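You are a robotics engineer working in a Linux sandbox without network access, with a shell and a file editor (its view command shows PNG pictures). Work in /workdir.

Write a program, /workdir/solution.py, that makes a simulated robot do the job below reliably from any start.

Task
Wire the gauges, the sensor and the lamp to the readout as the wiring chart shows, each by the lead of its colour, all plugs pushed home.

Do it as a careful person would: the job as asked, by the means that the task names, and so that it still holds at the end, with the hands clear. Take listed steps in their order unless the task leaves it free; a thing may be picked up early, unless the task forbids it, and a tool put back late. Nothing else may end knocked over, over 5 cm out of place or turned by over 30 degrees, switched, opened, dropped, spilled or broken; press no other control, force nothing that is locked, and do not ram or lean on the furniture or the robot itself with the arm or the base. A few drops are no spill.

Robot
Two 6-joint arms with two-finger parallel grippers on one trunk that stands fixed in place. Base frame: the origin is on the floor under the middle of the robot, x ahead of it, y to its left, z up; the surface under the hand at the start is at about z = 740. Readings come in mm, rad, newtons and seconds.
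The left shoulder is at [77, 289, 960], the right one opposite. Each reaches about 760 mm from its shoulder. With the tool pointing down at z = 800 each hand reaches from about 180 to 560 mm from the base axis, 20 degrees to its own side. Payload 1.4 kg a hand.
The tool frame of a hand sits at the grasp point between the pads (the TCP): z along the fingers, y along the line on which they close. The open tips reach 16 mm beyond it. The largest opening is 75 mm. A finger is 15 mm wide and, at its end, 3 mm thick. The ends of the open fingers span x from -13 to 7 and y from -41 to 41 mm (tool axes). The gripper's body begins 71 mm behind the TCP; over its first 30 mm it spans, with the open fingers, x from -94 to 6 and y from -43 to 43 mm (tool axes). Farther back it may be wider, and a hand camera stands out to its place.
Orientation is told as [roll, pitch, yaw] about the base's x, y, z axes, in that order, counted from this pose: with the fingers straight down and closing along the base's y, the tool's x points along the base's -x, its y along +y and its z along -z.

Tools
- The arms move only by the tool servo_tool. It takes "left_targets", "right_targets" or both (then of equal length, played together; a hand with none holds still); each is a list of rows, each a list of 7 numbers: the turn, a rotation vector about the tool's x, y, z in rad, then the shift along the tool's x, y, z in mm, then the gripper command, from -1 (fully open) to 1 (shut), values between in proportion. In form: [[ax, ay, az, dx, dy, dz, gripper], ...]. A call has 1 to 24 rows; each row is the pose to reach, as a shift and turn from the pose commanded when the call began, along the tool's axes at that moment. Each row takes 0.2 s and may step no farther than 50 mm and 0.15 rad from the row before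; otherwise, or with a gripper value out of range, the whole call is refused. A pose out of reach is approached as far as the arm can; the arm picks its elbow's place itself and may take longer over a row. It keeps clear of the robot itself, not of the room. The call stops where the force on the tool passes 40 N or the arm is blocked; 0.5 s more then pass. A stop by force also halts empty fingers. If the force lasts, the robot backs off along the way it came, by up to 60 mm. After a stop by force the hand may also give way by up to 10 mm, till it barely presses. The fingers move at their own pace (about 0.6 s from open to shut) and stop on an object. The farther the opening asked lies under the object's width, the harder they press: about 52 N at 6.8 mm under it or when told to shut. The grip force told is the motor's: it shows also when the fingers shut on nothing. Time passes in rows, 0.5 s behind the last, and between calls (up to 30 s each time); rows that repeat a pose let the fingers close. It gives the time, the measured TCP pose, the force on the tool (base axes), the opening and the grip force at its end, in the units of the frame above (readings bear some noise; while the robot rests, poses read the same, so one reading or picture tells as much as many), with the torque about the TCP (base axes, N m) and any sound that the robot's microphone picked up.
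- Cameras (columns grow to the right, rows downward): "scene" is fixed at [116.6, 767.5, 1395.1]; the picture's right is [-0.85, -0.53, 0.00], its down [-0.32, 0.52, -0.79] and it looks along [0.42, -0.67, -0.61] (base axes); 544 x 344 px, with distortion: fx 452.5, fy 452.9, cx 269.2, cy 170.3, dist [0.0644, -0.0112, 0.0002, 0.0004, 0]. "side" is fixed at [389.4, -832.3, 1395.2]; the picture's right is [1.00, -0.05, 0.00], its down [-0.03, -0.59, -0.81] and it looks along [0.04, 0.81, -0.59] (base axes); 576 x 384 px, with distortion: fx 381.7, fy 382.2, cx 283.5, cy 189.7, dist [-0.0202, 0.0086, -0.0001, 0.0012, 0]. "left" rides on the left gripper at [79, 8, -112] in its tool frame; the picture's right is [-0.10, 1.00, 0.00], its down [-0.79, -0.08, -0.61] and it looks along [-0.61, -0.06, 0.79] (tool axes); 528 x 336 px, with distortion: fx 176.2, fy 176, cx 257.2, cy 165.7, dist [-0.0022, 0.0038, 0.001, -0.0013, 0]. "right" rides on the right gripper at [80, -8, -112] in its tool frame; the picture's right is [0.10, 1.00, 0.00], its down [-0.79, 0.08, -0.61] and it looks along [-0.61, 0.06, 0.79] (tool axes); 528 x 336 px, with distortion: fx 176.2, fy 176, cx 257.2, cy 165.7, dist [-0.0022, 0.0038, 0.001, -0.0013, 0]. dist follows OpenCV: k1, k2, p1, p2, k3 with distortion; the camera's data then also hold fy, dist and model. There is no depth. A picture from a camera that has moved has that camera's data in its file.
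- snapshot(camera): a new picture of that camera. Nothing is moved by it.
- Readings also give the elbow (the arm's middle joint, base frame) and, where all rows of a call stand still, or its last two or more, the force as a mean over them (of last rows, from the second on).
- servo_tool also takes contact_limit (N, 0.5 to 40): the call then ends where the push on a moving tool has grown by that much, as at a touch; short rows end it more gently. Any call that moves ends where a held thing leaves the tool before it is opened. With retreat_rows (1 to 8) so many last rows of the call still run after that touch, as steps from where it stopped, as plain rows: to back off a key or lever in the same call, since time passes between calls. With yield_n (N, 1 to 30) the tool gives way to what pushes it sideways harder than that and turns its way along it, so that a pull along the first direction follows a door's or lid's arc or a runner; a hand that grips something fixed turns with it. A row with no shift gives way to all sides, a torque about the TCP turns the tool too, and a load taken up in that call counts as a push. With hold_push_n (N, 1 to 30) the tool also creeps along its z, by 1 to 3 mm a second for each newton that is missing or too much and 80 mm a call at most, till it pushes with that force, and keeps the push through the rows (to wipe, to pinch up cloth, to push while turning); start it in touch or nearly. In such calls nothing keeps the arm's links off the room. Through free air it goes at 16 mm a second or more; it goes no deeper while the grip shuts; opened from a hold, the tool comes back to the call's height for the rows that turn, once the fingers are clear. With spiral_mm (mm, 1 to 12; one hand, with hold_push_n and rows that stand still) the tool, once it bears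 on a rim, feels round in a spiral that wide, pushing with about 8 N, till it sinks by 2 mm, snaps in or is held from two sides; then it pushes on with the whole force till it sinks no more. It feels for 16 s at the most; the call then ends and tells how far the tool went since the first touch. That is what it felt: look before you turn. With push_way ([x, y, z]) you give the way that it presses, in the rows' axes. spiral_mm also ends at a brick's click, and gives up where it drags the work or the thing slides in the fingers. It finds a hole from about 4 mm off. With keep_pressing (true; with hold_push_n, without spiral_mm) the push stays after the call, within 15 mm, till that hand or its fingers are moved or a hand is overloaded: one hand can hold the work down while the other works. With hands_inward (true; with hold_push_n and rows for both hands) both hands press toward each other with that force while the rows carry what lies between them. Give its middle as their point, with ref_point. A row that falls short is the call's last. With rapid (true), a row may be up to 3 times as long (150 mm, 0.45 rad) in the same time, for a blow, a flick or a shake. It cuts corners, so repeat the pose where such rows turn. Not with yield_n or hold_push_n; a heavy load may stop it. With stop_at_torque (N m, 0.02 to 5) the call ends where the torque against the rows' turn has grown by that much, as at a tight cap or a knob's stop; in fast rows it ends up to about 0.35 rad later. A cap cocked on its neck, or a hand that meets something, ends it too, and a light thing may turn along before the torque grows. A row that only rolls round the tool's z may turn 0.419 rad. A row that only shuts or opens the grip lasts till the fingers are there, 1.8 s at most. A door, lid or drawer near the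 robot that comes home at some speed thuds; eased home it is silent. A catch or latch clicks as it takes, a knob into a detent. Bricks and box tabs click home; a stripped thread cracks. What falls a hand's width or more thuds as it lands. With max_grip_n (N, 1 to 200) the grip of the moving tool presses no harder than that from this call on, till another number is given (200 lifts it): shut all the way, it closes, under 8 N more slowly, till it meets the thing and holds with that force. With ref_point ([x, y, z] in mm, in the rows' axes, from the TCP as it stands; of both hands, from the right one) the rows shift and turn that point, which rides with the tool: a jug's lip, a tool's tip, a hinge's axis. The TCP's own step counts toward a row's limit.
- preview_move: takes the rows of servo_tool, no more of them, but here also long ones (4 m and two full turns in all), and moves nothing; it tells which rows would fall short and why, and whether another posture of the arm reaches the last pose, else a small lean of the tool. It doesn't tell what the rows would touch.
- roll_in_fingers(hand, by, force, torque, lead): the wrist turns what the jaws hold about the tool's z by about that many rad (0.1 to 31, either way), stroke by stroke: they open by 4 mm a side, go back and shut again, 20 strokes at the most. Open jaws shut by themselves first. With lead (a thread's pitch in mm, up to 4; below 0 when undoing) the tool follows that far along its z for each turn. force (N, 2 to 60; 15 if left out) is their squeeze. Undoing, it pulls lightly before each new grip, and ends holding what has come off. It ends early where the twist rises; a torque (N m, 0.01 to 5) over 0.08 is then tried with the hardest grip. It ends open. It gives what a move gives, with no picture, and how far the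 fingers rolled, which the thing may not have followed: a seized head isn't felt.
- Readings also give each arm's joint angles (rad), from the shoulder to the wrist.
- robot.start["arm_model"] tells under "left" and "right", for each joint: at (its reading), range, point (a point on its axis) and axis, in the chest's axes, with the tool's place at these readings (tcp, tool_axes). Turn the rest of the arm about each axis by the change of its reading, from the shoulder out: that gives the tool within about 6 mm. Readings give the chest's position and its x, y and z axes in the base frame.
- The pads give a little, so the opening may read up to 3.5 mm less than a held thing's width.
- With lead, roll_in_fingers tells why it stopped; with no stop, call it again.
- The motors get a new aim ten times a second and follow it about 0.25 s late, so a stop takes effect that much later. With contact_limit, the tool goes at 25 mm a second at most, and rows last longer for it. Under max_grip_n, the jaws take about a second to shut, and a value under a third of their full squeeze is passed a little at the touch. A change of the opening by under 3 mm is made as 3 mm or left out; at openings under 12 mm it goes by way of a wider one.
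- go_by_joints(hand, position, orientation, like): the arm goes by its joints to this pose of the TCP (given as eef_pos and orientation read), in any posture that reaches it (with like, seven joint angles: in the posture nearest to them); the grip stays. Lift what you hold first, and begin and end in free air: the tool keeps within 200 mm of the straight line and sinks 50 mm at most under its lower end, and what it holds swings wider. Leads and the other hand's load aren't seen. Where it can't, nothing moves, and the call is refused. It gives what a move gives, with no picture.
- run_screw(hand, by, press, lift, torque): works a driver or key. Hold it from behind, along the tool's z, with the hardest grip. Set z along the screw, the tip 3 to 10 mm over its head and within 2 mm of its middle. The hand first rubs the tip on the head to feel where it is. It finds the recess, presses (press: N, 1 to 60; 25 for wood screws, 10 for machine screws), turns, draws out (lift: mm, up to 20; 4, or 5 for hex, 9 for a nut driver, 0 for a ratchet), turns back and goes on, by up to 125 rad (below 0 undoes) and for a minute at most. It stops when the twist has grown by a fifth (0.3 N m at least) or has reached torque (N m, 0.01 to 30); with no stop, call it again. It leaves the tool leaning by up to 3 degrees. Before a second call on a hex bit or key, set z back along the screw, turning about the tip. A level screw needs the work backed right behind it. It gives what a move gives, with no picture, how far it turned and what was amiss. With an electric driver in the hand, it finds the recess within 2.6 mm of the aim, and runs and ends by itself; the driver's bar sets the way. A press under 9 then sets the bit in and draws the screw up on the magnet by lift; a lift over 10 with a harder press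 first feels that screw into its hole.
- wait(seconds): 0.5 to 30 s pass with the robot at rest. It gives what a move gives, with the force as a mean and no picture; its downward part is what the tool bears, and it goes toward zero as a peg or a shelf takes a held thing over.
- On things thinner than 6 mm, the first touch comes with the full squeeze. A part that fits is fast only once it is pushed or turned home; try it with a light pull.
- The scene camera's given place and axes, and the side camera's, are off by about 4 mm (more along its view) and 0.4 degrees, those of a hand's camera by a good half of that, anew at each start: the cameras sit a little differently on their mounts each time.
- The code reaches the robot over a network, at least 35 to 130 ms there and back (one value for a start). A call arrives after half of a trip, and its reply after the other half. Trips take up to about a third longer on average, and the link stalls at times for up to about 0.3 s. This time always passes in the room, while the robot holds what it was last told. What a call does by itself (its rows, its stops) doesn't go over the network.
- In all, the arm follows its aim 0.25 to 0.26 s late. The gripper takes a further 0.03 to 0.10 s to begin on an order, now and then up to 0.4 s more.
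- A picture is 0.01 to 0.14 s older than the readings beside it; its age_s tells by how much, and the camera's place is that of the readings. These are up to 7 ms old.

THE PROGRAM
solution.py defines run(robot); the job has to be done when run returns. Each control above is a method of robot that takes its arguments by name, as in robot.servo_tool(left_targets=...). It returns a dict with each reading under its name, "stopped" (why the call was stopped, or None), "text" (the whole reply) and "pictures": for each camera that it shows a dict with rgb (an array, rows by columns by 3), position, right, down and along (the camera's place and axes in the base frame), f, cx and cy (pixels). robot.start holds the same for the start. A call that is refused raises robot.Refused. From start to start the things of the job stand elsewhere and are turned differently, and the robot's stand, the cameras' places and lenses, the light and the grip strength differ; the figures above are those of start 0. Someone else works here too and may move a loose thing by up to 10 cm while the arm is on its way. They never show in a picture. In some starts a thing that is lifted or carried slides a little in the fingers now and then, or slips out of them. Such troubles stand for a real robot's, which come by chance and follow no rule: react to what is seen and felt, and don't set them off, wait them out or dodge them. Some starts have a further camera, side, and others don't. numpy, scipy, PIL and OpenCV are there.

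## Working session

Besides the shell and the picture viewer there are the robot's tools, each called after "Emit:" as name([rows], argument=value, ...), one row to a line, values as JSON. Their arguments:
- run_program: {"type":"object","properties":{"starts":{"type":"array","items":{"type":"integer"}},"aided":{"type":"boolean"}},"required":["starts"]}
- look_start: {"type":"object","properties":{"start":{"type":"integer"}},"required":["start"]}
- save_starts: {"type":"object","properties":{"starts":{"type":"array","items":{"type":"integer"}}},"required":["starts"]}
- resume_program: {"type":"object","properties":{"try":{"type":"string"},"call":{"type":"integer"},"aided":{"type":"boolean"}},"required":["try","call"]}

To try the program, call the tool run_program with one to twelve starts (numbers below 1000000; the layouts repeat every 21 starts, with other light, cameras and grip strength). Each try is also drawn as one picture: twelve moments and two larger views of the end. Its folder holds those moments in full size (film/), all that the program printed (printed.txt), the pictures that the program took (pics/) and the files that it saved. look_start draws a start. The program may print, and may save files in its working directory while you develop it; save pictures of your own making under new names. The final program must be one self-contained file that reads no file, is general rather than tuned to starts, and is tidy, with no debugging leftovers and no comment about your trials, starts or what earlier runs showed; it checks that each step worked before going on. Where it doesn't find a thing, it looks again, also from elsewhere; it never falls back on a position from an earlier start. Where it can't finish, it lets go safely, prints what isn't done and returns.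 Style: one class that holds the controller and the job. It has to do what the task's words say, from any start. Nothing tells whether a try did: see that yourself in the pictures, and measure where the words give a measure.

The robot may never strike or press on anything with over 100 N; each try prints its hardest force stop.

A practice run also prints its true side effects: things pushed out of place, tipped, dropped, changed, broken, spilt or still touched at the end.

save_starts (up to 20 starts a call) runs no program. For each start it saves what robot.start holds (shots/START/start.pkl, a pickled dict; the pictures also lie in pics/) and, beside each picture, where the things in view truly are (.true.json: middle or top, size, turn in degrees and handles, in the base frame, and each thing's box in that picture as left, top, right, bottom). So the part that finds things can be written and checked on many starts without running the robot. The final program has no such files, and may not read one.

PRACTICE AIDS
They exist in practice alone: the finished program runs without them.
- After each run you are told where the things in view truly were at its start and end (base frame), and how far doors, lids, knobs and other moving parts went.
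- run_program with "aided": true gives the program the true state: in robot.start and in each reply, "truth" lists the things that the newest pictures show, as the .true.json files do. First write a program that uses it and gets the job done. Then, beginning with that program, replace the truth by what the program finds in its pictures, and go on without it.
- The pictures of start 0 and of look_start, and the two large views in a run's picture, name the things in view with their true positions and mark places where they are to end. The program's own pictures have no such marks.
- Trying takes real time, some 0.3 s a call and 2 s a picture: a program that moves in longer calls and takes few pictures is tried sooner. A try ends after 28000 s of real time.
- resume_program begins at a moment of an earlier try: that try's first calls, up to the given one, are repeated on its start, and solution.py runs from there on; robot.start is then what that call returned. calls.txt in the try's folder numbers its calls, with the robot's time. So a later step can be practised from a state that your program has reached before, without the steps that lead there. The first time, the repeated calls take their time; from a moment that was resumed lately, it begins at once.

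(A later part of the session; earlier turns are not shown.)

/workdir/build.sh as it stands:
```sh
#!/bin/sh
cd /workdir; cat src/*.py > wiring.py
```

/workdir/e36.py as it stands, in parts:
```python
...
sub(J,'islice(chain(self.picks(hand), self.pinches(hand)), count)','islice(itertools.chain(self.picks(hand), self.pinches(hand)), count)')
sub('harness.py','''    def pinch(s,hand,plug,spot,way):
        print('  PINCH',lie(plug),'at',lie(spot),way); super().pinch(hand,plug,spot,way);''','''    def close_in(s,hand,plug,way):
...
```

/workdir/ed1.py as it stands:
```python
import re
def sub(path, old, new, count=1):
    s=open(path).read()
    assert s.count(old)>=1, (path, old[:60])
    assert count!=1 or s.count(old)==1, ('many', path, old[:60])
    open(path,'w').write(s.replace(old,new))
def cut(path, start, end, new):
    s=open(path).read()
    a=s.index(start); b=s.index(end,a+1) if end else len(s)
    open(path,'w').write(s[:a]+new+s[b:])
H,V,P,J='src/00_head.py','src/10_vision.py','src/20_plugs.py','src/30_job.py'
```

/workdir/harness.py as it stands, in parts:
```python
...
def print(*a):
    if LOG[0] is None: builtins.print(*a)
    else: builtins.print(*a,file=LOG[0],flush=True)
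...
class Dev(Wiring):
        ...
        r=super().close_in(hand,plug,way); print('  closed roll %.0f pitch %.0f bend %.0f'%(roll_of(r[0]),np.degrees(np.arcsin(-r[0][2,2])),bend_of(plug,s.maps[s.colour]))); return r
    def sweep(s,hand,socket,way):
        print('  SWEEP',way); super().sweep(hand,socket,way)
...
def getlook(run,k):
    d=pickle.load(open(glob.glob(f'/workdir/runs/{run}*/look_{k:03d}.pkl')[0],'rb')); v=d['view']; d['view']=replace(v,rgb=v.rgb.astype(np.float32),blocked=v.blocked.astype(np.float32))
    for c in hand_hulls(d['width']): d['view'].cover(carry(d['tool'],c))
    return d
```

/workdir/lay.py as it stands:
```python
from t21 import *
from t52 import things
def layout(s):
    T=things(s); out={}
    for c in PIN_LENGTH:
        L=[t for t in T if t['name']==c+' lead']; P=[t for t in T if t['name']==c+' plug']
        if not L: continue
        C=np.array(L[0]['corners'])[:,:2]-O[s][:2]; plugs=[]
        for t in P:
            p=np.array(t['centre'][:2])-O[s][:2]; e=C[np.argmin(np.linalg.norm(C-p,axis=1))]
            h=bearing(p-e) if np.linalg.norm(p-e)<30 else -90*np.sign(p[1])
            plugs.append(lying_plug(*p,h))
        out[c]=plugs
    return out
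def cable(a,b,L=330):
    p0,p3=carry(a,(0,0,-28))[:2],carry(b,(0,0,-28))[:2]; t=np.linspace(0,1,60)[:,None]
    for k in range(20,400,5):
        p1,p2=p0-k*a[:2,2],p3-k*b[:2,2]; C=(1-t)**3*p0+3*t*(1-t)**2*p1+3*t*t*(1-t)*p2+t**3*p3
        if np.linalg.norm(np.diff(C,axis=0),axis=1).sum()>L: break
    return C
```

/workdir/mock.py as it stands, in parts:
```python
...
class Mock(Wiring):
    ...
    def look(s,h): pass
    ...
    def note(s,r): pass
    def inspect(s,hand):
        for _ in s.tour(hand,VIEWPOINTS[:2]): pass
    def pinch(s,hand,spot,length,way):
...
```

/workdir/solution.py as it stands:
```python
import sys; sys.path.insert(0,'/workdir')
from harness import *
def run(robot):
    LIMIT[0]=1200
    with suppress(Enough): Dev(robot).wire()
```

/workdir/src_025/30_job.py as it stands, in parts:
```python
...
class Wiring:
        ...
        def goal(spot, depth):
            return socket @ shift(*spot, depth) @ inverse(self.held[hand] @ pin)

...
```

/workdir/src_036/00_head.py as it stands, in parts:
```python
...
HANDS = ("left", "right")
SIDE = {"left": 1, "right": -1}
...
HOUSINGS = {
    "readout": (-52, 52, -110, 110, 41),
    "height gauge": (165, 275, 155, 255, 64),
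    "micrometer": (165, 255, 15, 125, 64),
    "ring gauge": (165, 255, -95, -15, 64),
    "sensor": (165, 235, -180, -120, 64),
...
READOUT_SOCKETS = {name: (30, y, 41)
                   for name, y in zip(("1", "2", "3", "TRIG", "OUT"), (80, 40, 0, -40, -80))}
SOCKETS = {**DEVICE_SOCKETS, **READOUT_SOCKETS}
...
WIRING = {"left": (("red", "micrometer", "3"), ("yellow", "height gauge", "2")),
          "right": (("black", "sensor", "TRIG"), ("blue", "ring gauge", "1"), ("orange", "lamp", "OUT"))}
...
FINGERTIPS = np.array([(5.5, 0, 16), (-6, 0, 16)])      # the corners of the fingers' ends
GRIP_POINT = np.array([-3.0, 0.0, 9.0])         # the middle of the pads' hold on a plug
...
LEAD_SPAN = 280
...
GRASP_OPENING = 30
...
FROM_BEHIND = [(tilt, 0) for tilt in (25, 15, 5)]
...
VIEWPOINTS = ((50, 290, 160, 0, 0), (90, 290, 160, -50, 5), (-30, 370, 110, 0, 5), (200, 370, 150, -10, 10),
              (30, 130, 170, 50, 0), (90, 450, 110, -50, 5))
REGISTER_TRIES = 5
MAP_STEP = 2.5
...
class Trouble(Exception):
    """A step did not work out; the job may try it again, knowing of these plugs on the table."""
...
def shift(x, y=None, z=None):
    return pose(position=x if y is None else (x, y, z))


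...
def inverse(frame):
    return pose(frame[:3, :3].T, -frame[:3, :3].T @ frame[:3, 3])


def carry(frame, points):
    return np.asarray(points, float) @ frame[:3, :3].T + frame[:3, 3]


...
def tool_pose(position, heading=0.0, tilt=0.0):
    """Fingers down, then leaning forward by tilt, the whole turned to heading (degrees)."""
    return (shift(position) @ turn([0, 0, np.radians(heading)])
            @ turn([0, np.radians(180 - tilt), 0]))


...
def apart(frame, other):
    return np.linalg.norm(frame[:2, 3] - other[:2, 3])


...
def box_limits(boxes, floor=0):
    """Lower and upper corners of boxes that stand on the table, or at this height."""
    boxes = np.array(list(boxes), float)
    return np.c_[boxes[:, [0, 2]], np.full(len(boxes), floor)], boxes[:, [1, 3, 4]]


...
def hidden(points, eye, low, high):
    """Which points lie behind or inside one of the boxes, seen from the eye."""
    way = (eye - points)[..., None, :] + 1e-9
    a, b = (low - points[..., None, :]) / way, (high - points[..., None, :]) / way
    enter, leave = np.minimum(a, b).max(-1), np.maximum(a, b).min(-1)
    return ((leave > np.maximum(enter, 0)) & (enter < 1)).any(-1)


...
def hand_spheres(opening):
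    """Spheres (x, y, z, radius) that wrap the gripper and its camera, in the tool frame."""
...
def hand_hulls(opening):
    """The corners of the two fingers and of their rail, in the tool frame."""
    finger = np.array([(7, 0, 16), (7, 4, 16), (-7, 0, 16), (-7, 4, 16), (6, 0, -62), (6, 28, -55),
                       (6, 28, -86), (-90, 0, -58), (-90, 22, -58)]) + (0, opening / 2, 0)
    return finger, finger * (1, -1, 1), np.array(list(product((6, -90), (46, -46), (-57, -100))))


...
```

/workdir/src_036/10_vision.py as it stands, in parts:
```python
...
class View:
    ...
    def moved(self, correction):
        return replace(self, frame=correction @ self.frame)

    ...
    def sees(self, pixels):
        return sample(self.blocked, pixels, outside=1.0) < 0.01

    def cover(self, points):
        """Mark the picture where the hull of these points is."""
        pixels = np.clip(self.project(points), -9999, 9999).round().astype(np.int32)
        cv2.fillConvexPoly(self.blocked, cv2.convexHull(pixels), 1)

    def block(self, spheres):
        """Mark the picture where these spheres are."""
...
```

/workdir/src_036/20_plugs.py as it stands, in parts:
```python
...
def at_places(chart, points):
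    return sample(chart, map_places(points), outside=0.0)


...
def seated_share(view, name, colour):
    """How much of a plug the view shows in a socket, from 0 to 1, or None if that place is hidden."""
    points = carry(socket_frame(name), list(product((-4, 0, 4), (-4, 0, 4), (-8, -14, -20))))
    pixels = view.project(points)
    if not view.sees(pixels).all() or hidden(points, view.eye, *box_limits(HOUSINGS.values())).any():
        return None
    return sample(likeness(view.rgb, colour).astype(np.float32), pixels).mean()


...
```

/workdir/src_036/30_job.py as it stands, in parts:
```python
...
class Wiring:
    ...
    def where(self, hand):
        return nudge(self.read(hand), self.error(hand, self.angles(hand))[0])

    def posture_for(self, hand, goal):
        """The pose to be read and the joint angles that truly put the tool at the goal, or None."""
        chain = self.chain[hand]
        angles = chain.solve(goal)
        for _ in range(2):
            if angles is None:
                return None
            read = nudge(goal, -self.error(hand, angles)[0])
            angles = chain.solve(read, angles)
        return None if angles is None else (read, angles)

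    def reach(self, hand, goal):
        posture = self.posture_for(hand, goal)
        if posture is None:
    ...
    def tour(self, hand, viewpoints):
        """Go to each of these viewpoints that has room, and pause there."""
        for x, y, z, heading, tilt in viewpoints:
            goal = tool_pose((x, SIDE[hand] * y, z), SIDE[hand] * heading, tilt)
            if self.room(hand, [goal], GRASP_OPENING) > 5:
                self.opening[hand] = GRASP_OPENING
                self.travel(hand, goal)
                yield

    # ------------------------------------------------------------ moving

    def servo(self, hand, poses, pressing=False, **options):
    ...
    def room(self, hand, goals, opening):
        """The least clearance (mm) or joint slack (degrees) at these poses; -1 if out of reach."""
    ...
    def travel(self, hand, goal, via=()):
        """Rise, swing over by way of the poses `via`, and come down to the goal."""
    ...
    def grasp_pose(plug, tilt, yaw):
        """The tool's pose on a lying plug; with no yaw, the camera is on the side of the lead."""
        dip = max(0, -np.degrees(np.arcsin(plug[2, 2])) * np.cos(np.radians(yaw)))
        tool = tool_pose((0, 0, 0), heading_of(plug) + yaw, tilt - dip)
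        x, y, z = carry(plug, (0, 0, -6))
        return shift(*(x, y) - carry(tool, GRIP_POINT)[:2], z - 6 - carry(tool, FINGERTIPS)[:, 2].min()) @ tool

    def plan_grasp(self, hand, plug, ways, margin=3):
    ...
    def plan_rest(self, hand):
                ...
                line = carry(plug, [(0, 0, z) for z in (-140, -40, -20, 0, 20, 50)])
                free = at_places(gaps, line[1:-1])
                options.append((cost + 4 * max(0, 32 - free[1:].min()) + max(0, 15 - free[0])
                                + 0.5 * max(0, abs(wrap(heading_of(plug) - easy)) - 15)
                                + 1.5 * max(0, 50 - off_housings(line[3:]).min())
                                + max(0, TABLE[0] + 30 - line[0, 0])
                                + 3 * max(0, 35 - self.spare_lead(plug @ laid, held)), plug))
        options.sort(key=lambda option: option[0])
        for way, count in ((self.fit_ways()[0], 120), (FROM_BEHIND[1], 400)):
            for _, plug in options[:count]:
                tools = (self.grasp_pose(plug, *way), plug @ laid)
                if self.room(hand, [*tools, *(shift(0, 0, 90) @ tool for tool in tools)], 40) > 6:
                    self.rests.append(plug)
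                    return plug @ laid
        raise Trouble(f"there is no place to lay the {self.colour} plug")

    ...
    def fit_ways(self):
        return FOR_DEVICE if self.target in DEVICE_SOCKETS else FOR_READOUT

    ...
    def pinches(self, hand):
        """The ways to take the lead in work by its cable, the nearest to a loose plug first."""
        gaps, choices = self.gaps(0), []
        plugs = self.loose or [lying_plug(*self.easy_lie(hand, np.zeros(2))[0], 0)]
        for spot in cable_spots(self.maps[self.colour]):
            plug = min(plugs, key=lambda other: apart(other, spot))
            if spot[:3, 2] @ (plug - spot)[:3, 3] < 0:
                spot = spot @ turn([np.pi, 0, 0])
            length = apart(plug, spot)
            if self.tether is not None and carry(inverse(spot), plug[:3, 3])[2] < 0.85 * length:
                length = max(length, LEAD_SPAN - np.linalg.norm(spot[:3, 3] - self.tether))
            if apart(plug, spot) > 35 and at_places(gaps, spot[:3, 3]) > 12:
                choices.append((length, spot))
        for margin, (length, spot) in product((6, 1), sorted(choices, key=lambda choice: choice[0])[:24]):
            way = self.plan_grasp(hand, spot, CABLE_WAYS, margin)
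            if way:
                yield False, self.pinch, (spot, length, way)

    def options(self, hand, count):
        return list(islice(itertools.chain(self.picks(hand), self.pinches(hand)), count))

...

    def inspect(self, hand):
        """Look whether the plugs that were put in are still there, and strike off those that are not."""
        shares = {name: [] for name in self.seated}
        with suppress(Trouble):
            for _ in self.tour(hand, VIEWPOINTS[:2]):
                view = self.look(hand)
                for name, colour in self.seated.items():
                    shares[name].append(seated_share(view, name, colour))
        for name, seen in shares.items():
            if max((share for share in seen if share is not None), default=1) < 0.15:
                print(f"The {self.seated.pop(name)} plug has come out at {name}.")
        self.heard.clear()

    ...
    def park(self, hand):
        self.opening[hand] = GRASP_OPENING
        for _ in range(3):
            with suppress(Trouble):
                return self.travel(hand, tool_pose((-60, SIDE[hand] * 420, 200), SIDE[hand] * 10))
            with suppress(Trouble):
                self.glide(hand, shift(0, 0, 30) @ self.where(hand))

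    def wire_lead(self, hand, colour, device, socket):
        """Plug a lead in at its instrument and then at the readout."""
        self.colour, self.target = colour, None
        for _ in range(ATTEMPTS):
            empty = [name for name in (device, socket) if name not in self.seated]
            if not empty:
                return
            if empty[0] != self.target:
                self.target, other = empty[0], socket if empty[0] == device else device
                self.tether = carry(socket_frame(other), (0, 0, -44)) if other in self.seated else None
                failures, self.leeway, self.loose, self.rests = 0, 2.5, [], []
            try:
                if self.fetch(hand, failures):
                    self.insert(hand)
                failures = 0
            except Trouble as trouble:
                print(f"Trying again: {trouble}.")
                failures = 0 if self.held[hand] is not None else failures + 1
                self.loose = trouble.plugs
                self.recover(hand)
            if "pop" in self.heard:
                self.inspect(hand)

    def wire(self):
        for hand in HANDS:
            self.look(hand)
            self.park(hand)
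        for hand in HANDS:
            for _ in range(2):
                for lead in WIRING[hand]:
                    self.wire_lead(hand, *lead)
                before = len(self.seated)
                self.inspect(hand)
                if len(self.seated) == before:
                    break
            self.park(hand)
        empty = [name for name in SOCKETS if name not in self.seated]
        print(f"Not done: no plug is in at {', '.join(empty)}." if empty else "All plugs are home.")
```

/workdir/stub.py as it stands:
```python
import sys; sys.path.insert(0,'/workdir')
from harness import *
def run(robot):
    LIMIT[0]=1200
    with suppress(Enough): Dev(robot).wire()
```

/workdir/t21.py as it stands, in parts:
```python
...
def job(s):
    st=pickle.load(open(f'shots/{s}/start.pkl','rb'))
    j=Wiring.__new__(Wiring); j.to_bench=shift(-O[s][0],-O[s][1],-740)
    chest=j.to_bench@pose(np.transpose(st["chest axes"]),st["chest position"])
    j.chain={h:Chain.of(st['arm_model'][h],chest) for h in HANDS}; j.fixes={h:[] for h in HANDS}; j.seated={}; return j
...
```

View /workdir/v/a.png

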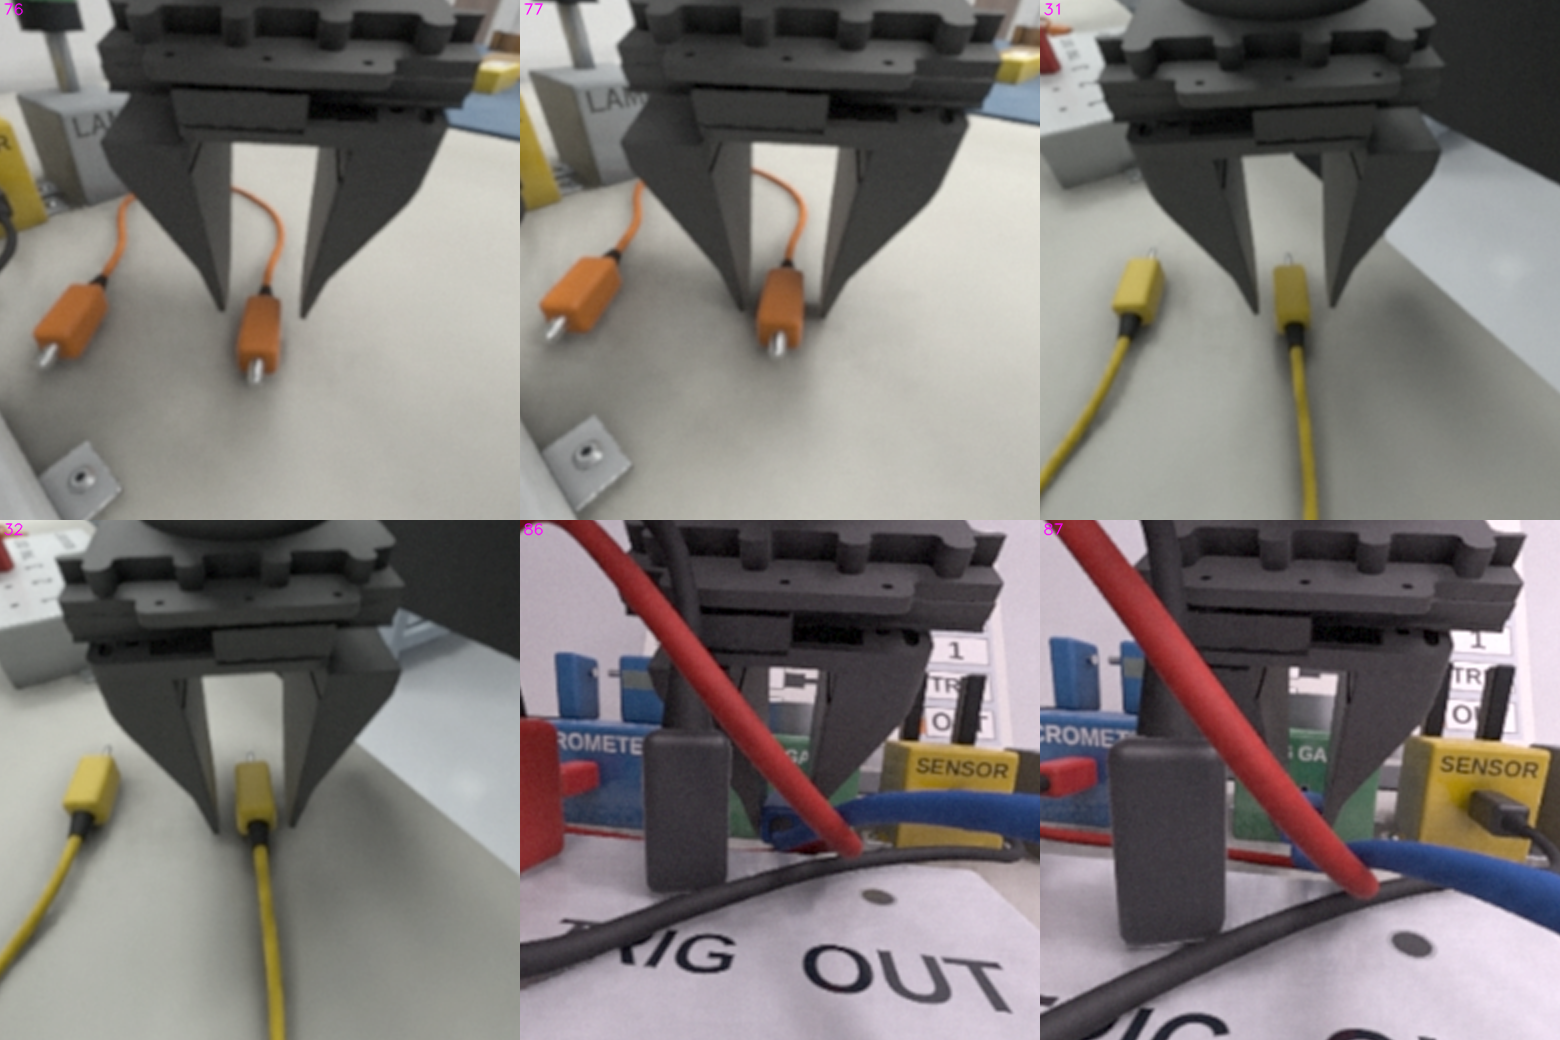

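```bash
cd /workdir && cat > e37.py <<'E'
from ed1 import *
sub(H,'''REGISTER_TRIES = 5''','''CHECKPOINTS = ((0, 40, 220, 0, 0), VIEWPOINTS[0])
REGISTER_TRIES = 5''')
sub(P,'''    if not view.sees(pixels).all() or hidden(points, view.eye, *box_limits(HOUSINGS.values())).any():
        return None
''','''    neighbours = [(x - 12, x + 12, y - 12, y + 12, z + 90)
                  for other, (x, y, z) in READOUT_SOCKETS.items() if other != name]
    boxes = box_limits([*HOUSINGS.values(), *neighbours])
    if not view.sees(pixels).all() or hidden(points, view.eye, *boxes).any():
        return None
''')
sub(J,'self.tour(hand, VIEWPOINTS[:2])','self.tour(hand, CHECKPOINTS)')
sub('mock.py','for _ in s.tour(hand,VIEWPOINTS[:2]): pass',"s.log.append('check%d'%len(list(s.tour(hand,CHECKPOINTS))))")
sub(J,'''        return shift(*(x, y) - carry(tool, GRIP_POINT)[:2], z - 6 - carry(tool, FINGERTIPS)[:, 2].min()) @ tool
''','''        depth = np.interp(tilt, (25, 35), (4, 6)) + carry(tool, FINGERTIPS)[:, 2].min()
        return shift(*(x, y) - carry(tool, GRIP_POINT)[:2], z - depth) @ tool
''')
cut(J,'''        for way, count in ((self.fit_ways()[0], 120)''','''        raise Trouble(f"there is no place''','''        fit = self.fit_ways()[0]
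        for way, swing, count in ((fit, 15, 60), (fit, 0, 120), (FROM_BEHIND[1], 0, 400)):
            for _, plug in options[:count]:
                tools = (self.grasp_pose(plug, *way), plug @ laid)
                swung = [self.grasp_pose(plug, way[0], yaw) for yaw in (swing, -swing)]
                if (self.room(hand, [*tools, *(shift(0, 0, 90) @ tool for tool in tools)], 40) > 6
                        and self.room(hand, swung, GRASP_OPENING) > 1):
                    self.rests.append(plug)
                    return plug @ laid
''')
sub(J,'''            if self.tether is not None and carry(inverse(spot), plug[:3, 3])[2] < 0.85 * length:
                length = max(length, LEAD_SPAN - np.linalg.norm(spot[:3, 3] - self.tether))
            if apart(plug, spot) > 35 and at_places(gaps, spot[:3, 3]) > 12:
''','''            span = 0 if self.tether is None else np.linalg.norm(spot[:3, 3] - self.tether)
            if span and carry(inverse(spot), plug[:3, 3])[2] < 0.85 * length:
                length = max(length, LEAD_SPAN - span)
            if apart(plug, spot) > 35 and max(span, length) < LEAD_SPAN and at_places(gaps, spot[:3, 3]) > 12:
''')
sub('harness.py','''    def sweep(s''','''    def tour(s,hand,vps):
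        for _ in super().tour(hand,vps):
            yield
            if vps is CHECKPOINTS: print('  inspect',s.k,{n[:4]:round(float(x),1) for n,c in s.seated.items() if (x:=seated_share(s.last,n,c)) is not None})
    def sweep(s''')
E
python e37.py && sh build.sh && (python mock.py "range(0,21,2)" "[1]" 0.3 > m0.txt & python mock.py "range(1,21,2)" "[2]" 0.3 > m1.txt; wait; cat m0.txt m1.txt | grep -oE "^[0-9]+ [0-9] [0-9]+s|<[^>]*>|check.|HIT[^ ]*|UNREACH|JUMP[^ ]*|OK" | tr '\n' ' ' | sed 's/OK/OK\n/g')
```

```text
0 1 11s check2 check1 OK
 2 1 12s check1 check2 OK
 4 1 12s check1 check2 OK
 6 1 15s check1 check1 OK
 8 1 11s check1 check2 OK
 10 1 11s check1 check2 OK
 12 1 11s check2 check1 OK
 14 1 9s check2 check1 OK
 16 1 10s check1 check1 OK
 18 1 14s check2 check1 OK
 20 1 11s check2 check1 OK
 1 2 16s check1 check2 OK
 3 2 10s check1 check1 OK
 5 2 8s check1 check1 OK
 7 2 8s check1 check1 OK
 9 2 14s check2 check1 OK
 11 2 11s check2 check2 OK
 13 2 12s check1 check1 OK
 15 2 14s check1 check1 OK
 17 2 16s check2 check1 OK
 19 2 11s check1 check2 OK
 
```

```bash
cd /workdir && cat > t66.py <<'E'
from lay import *
D={'left':getlook('036_start0',3),'right':getlook('036_start0',92)}
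J=[job(n) for n in range(21)]
for j in J: j.seated={k:'red' for k in SOCKETS}
for vp in ((50,290,160,0,0),(0,40,220,0,0),(20,130,200,-20,0),(0,130,210,0,0),(20,100,210,0,0),(0,130,200,0,10),(30,110,200,0,15),(30,110,200,-10,10),(20,160,200,-30,5)):
    out=[]
    for hand in HANDS:
        x,y,z,h,t=vp; goal=tool_pose((x,SIDE[hand]*y,z),SIDE[hand]*h,t); d=D[hand]
        v=d['view'].moved(goal@inverse(d['tool'])); v=replace(v,blocked=np.zeros_like(v.blocked))
        for c in hand_hulls(30): v.cover(carry(goal,c))
        v.block(np.c_[carry(goal,hand_spheres(30)[:,:3]),hand_spheres(30)[:,3]])
        out.append((sum(j.room(hand,[goal],30)>5 for j in J),' '.join(n[:3] for n in SOCKETS if seated_share(v,n,'red') is not None)))
    print(vp,out)
E
python t66.py
```

```text
(50, 290, 160, 0, 0) [(np.int64(21), 'mic rin sen 1'), (np.int64(21), 'mic rin sen OUT')]
(0, 40, 220, 0, 0) [(np.int64(8), 'hei sen lam 1 2 3 TRI OUT'), (np.int64(11), 'hei sen lam 1 2 3 TRI OUT')]
(20, 130, 200, -20, 0) [(np.int64(14), 'hei mic sen lam 1 2'), (np.int64(21), 'hei rin sen lam TRI OUT')]
(0, 130, 210, 0, 0) [(np.int64(16), 'rin sen lam 1 2 3'), (np.int64(21), 'hei mic lam 3 TRI OUT')]
(20, 100, 210, 0, 0) [(np.int64(10), 'hei mic rin sen lam 1 2 3'), (np.int64(16), 'hei mic lam 3 TRI OUT')]
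(0, 130, 200, 0, 10) [(np.int64(21), 'hei rin sen lam 1 2 3 TRI'), (np.int64(21), 'hei mic lam 2 3 TRI OUT')]
(30, 110, 200, 0, 15) [(np.int64(21), 'hei mic rin sen lam 1 2 3 TRI'), (np.int64(21), 'hei mic rin sen lam 2 3 TRI OUT')]
(30, 110, 200, -10, 10) [(np.int64(21), 'hei mic rin sen lam 1 2 3'), (np.int64(21), 'hei mic rin sen lam 3 TRI OUT')]
(20, 160, 200, -30, 5) [(np.int64(21), 'hei mic 1'), (np.int64(21), 'rin sen lam OUT')]
```

```bash
cd /workdir && cat > e38.py <<'E'
from ed1 import *
sub(H,'((0, 40, 220, 0, 0), VIEWPOINTS[0])','((30, 110, 210, 0, 15), VIEWPOINTS[0])')
cut(J,'''    def inspect(self, hand):''','''        for name, seen in shares''','''    def inspect(self):
        """Look whether the plugs that were put in are still there, and strike off those that are not."""
        shares = {name: [] for name in self.seated}
        for hand in HANDS:
            self.park(hand)
        for hand in HANDS:
            with suppress(Trouble):
                for _ in self.tour(hand, CHECKPOINTS):
                    view = self.look(hand)
                    for name, colour in self.seated.items():
                        shares[name].append(seated_share(view, name, colour))
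            self.park(hand)
''')
sub(J,'''                self.inspect(hand)

    def wire(self):''','''                self.inspect()

    def wire(self):''')
cut(J,'''        for hand in HANDS:
            for _ in range(2):
                for lead''','''        empty = [name for name in SOCKETS''','''        for _ in range(2):
            for hand in HANDS:
                for lead in WIRING[hand]:
                    self.wire_lead(hand, *lead)
                self.park(hand)
            self.inspect()
            if len(self.seated) == len(SOCKETS):
                break
''')
sub(J,'''        self.opening[hand] = GRASP_OPENING
        for _ in range(3):
            with suppress(Trouble):
                return self.travel(hand, tool_pose((-60, SIDE[hand] * 420, 200), SIDE[hand] * 10))
            with suppress(Trouble):
''','''        goal = tool_pose((-60, SIDE[hand] * 420, 200), SIDE[hand] * 10)
        self.opening[hand] = GRASP_OPENING
        for _ in range(3):
            with suppress(Trouble):
                if apart(self.where(hand), goal) > 30:
                    self.travel(hand, goal)
                return
            with suppress(Trouble):
''')
sub('mock.py','''    def inspect(s,hand):
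        s.log.append('check%d'%len(list(s.tour(hand,CHECKPOINTS))))''','''    def inspect(s):
        for hand in HANDS: s.log.append('check%d'%len(list(s.tour(hand,CHECKPOINTS)))); s.park(hand)''')
E
python e38.py && sh build.sh && (python mock.py "range(0,21,2)" "[3]" 0 > m0.txt & python mock.py "range(1,21,2)" "[4]" 0 > m1.txt; wait; cat m0.txt m1.txt | grep -oE "^[0-9]+ [0-9] [0-9]+s|<[^>]*>|check.|HIT[^ ]*|UNREACH|JUMP[^ ]*|OK" | tr '\n' ' ' ); sed -i 's/LIMIT\[0\]=1200/LIMIT[0]=1500/' stub.py; cp stub.py solution.py; cp -r src src_037
```

```text
0 3 14s check2 OK 2 3 12s check2 OK 4 3 10s check2 OK 6 3 9s check2 OK 8 3 10s check2 OK 10 3 14s check2 OK 12 3 11s check2 OK 14 3 11s check2 OK 16 3 9s check2 OK 18 3 8s check2 OK 20 3 10s check2 OK 1 4 15s check2 OK 3 4 15s check2 OK 5 4 11s check2 OK 7 4 8s check2 OK 9 4 13s check2 OK 11 4 10s check2 OK 13 4 10s check2 OK 15 4 14s check2 OK 17 4 12s check2 OK 19 4 8s check2 OK 
```

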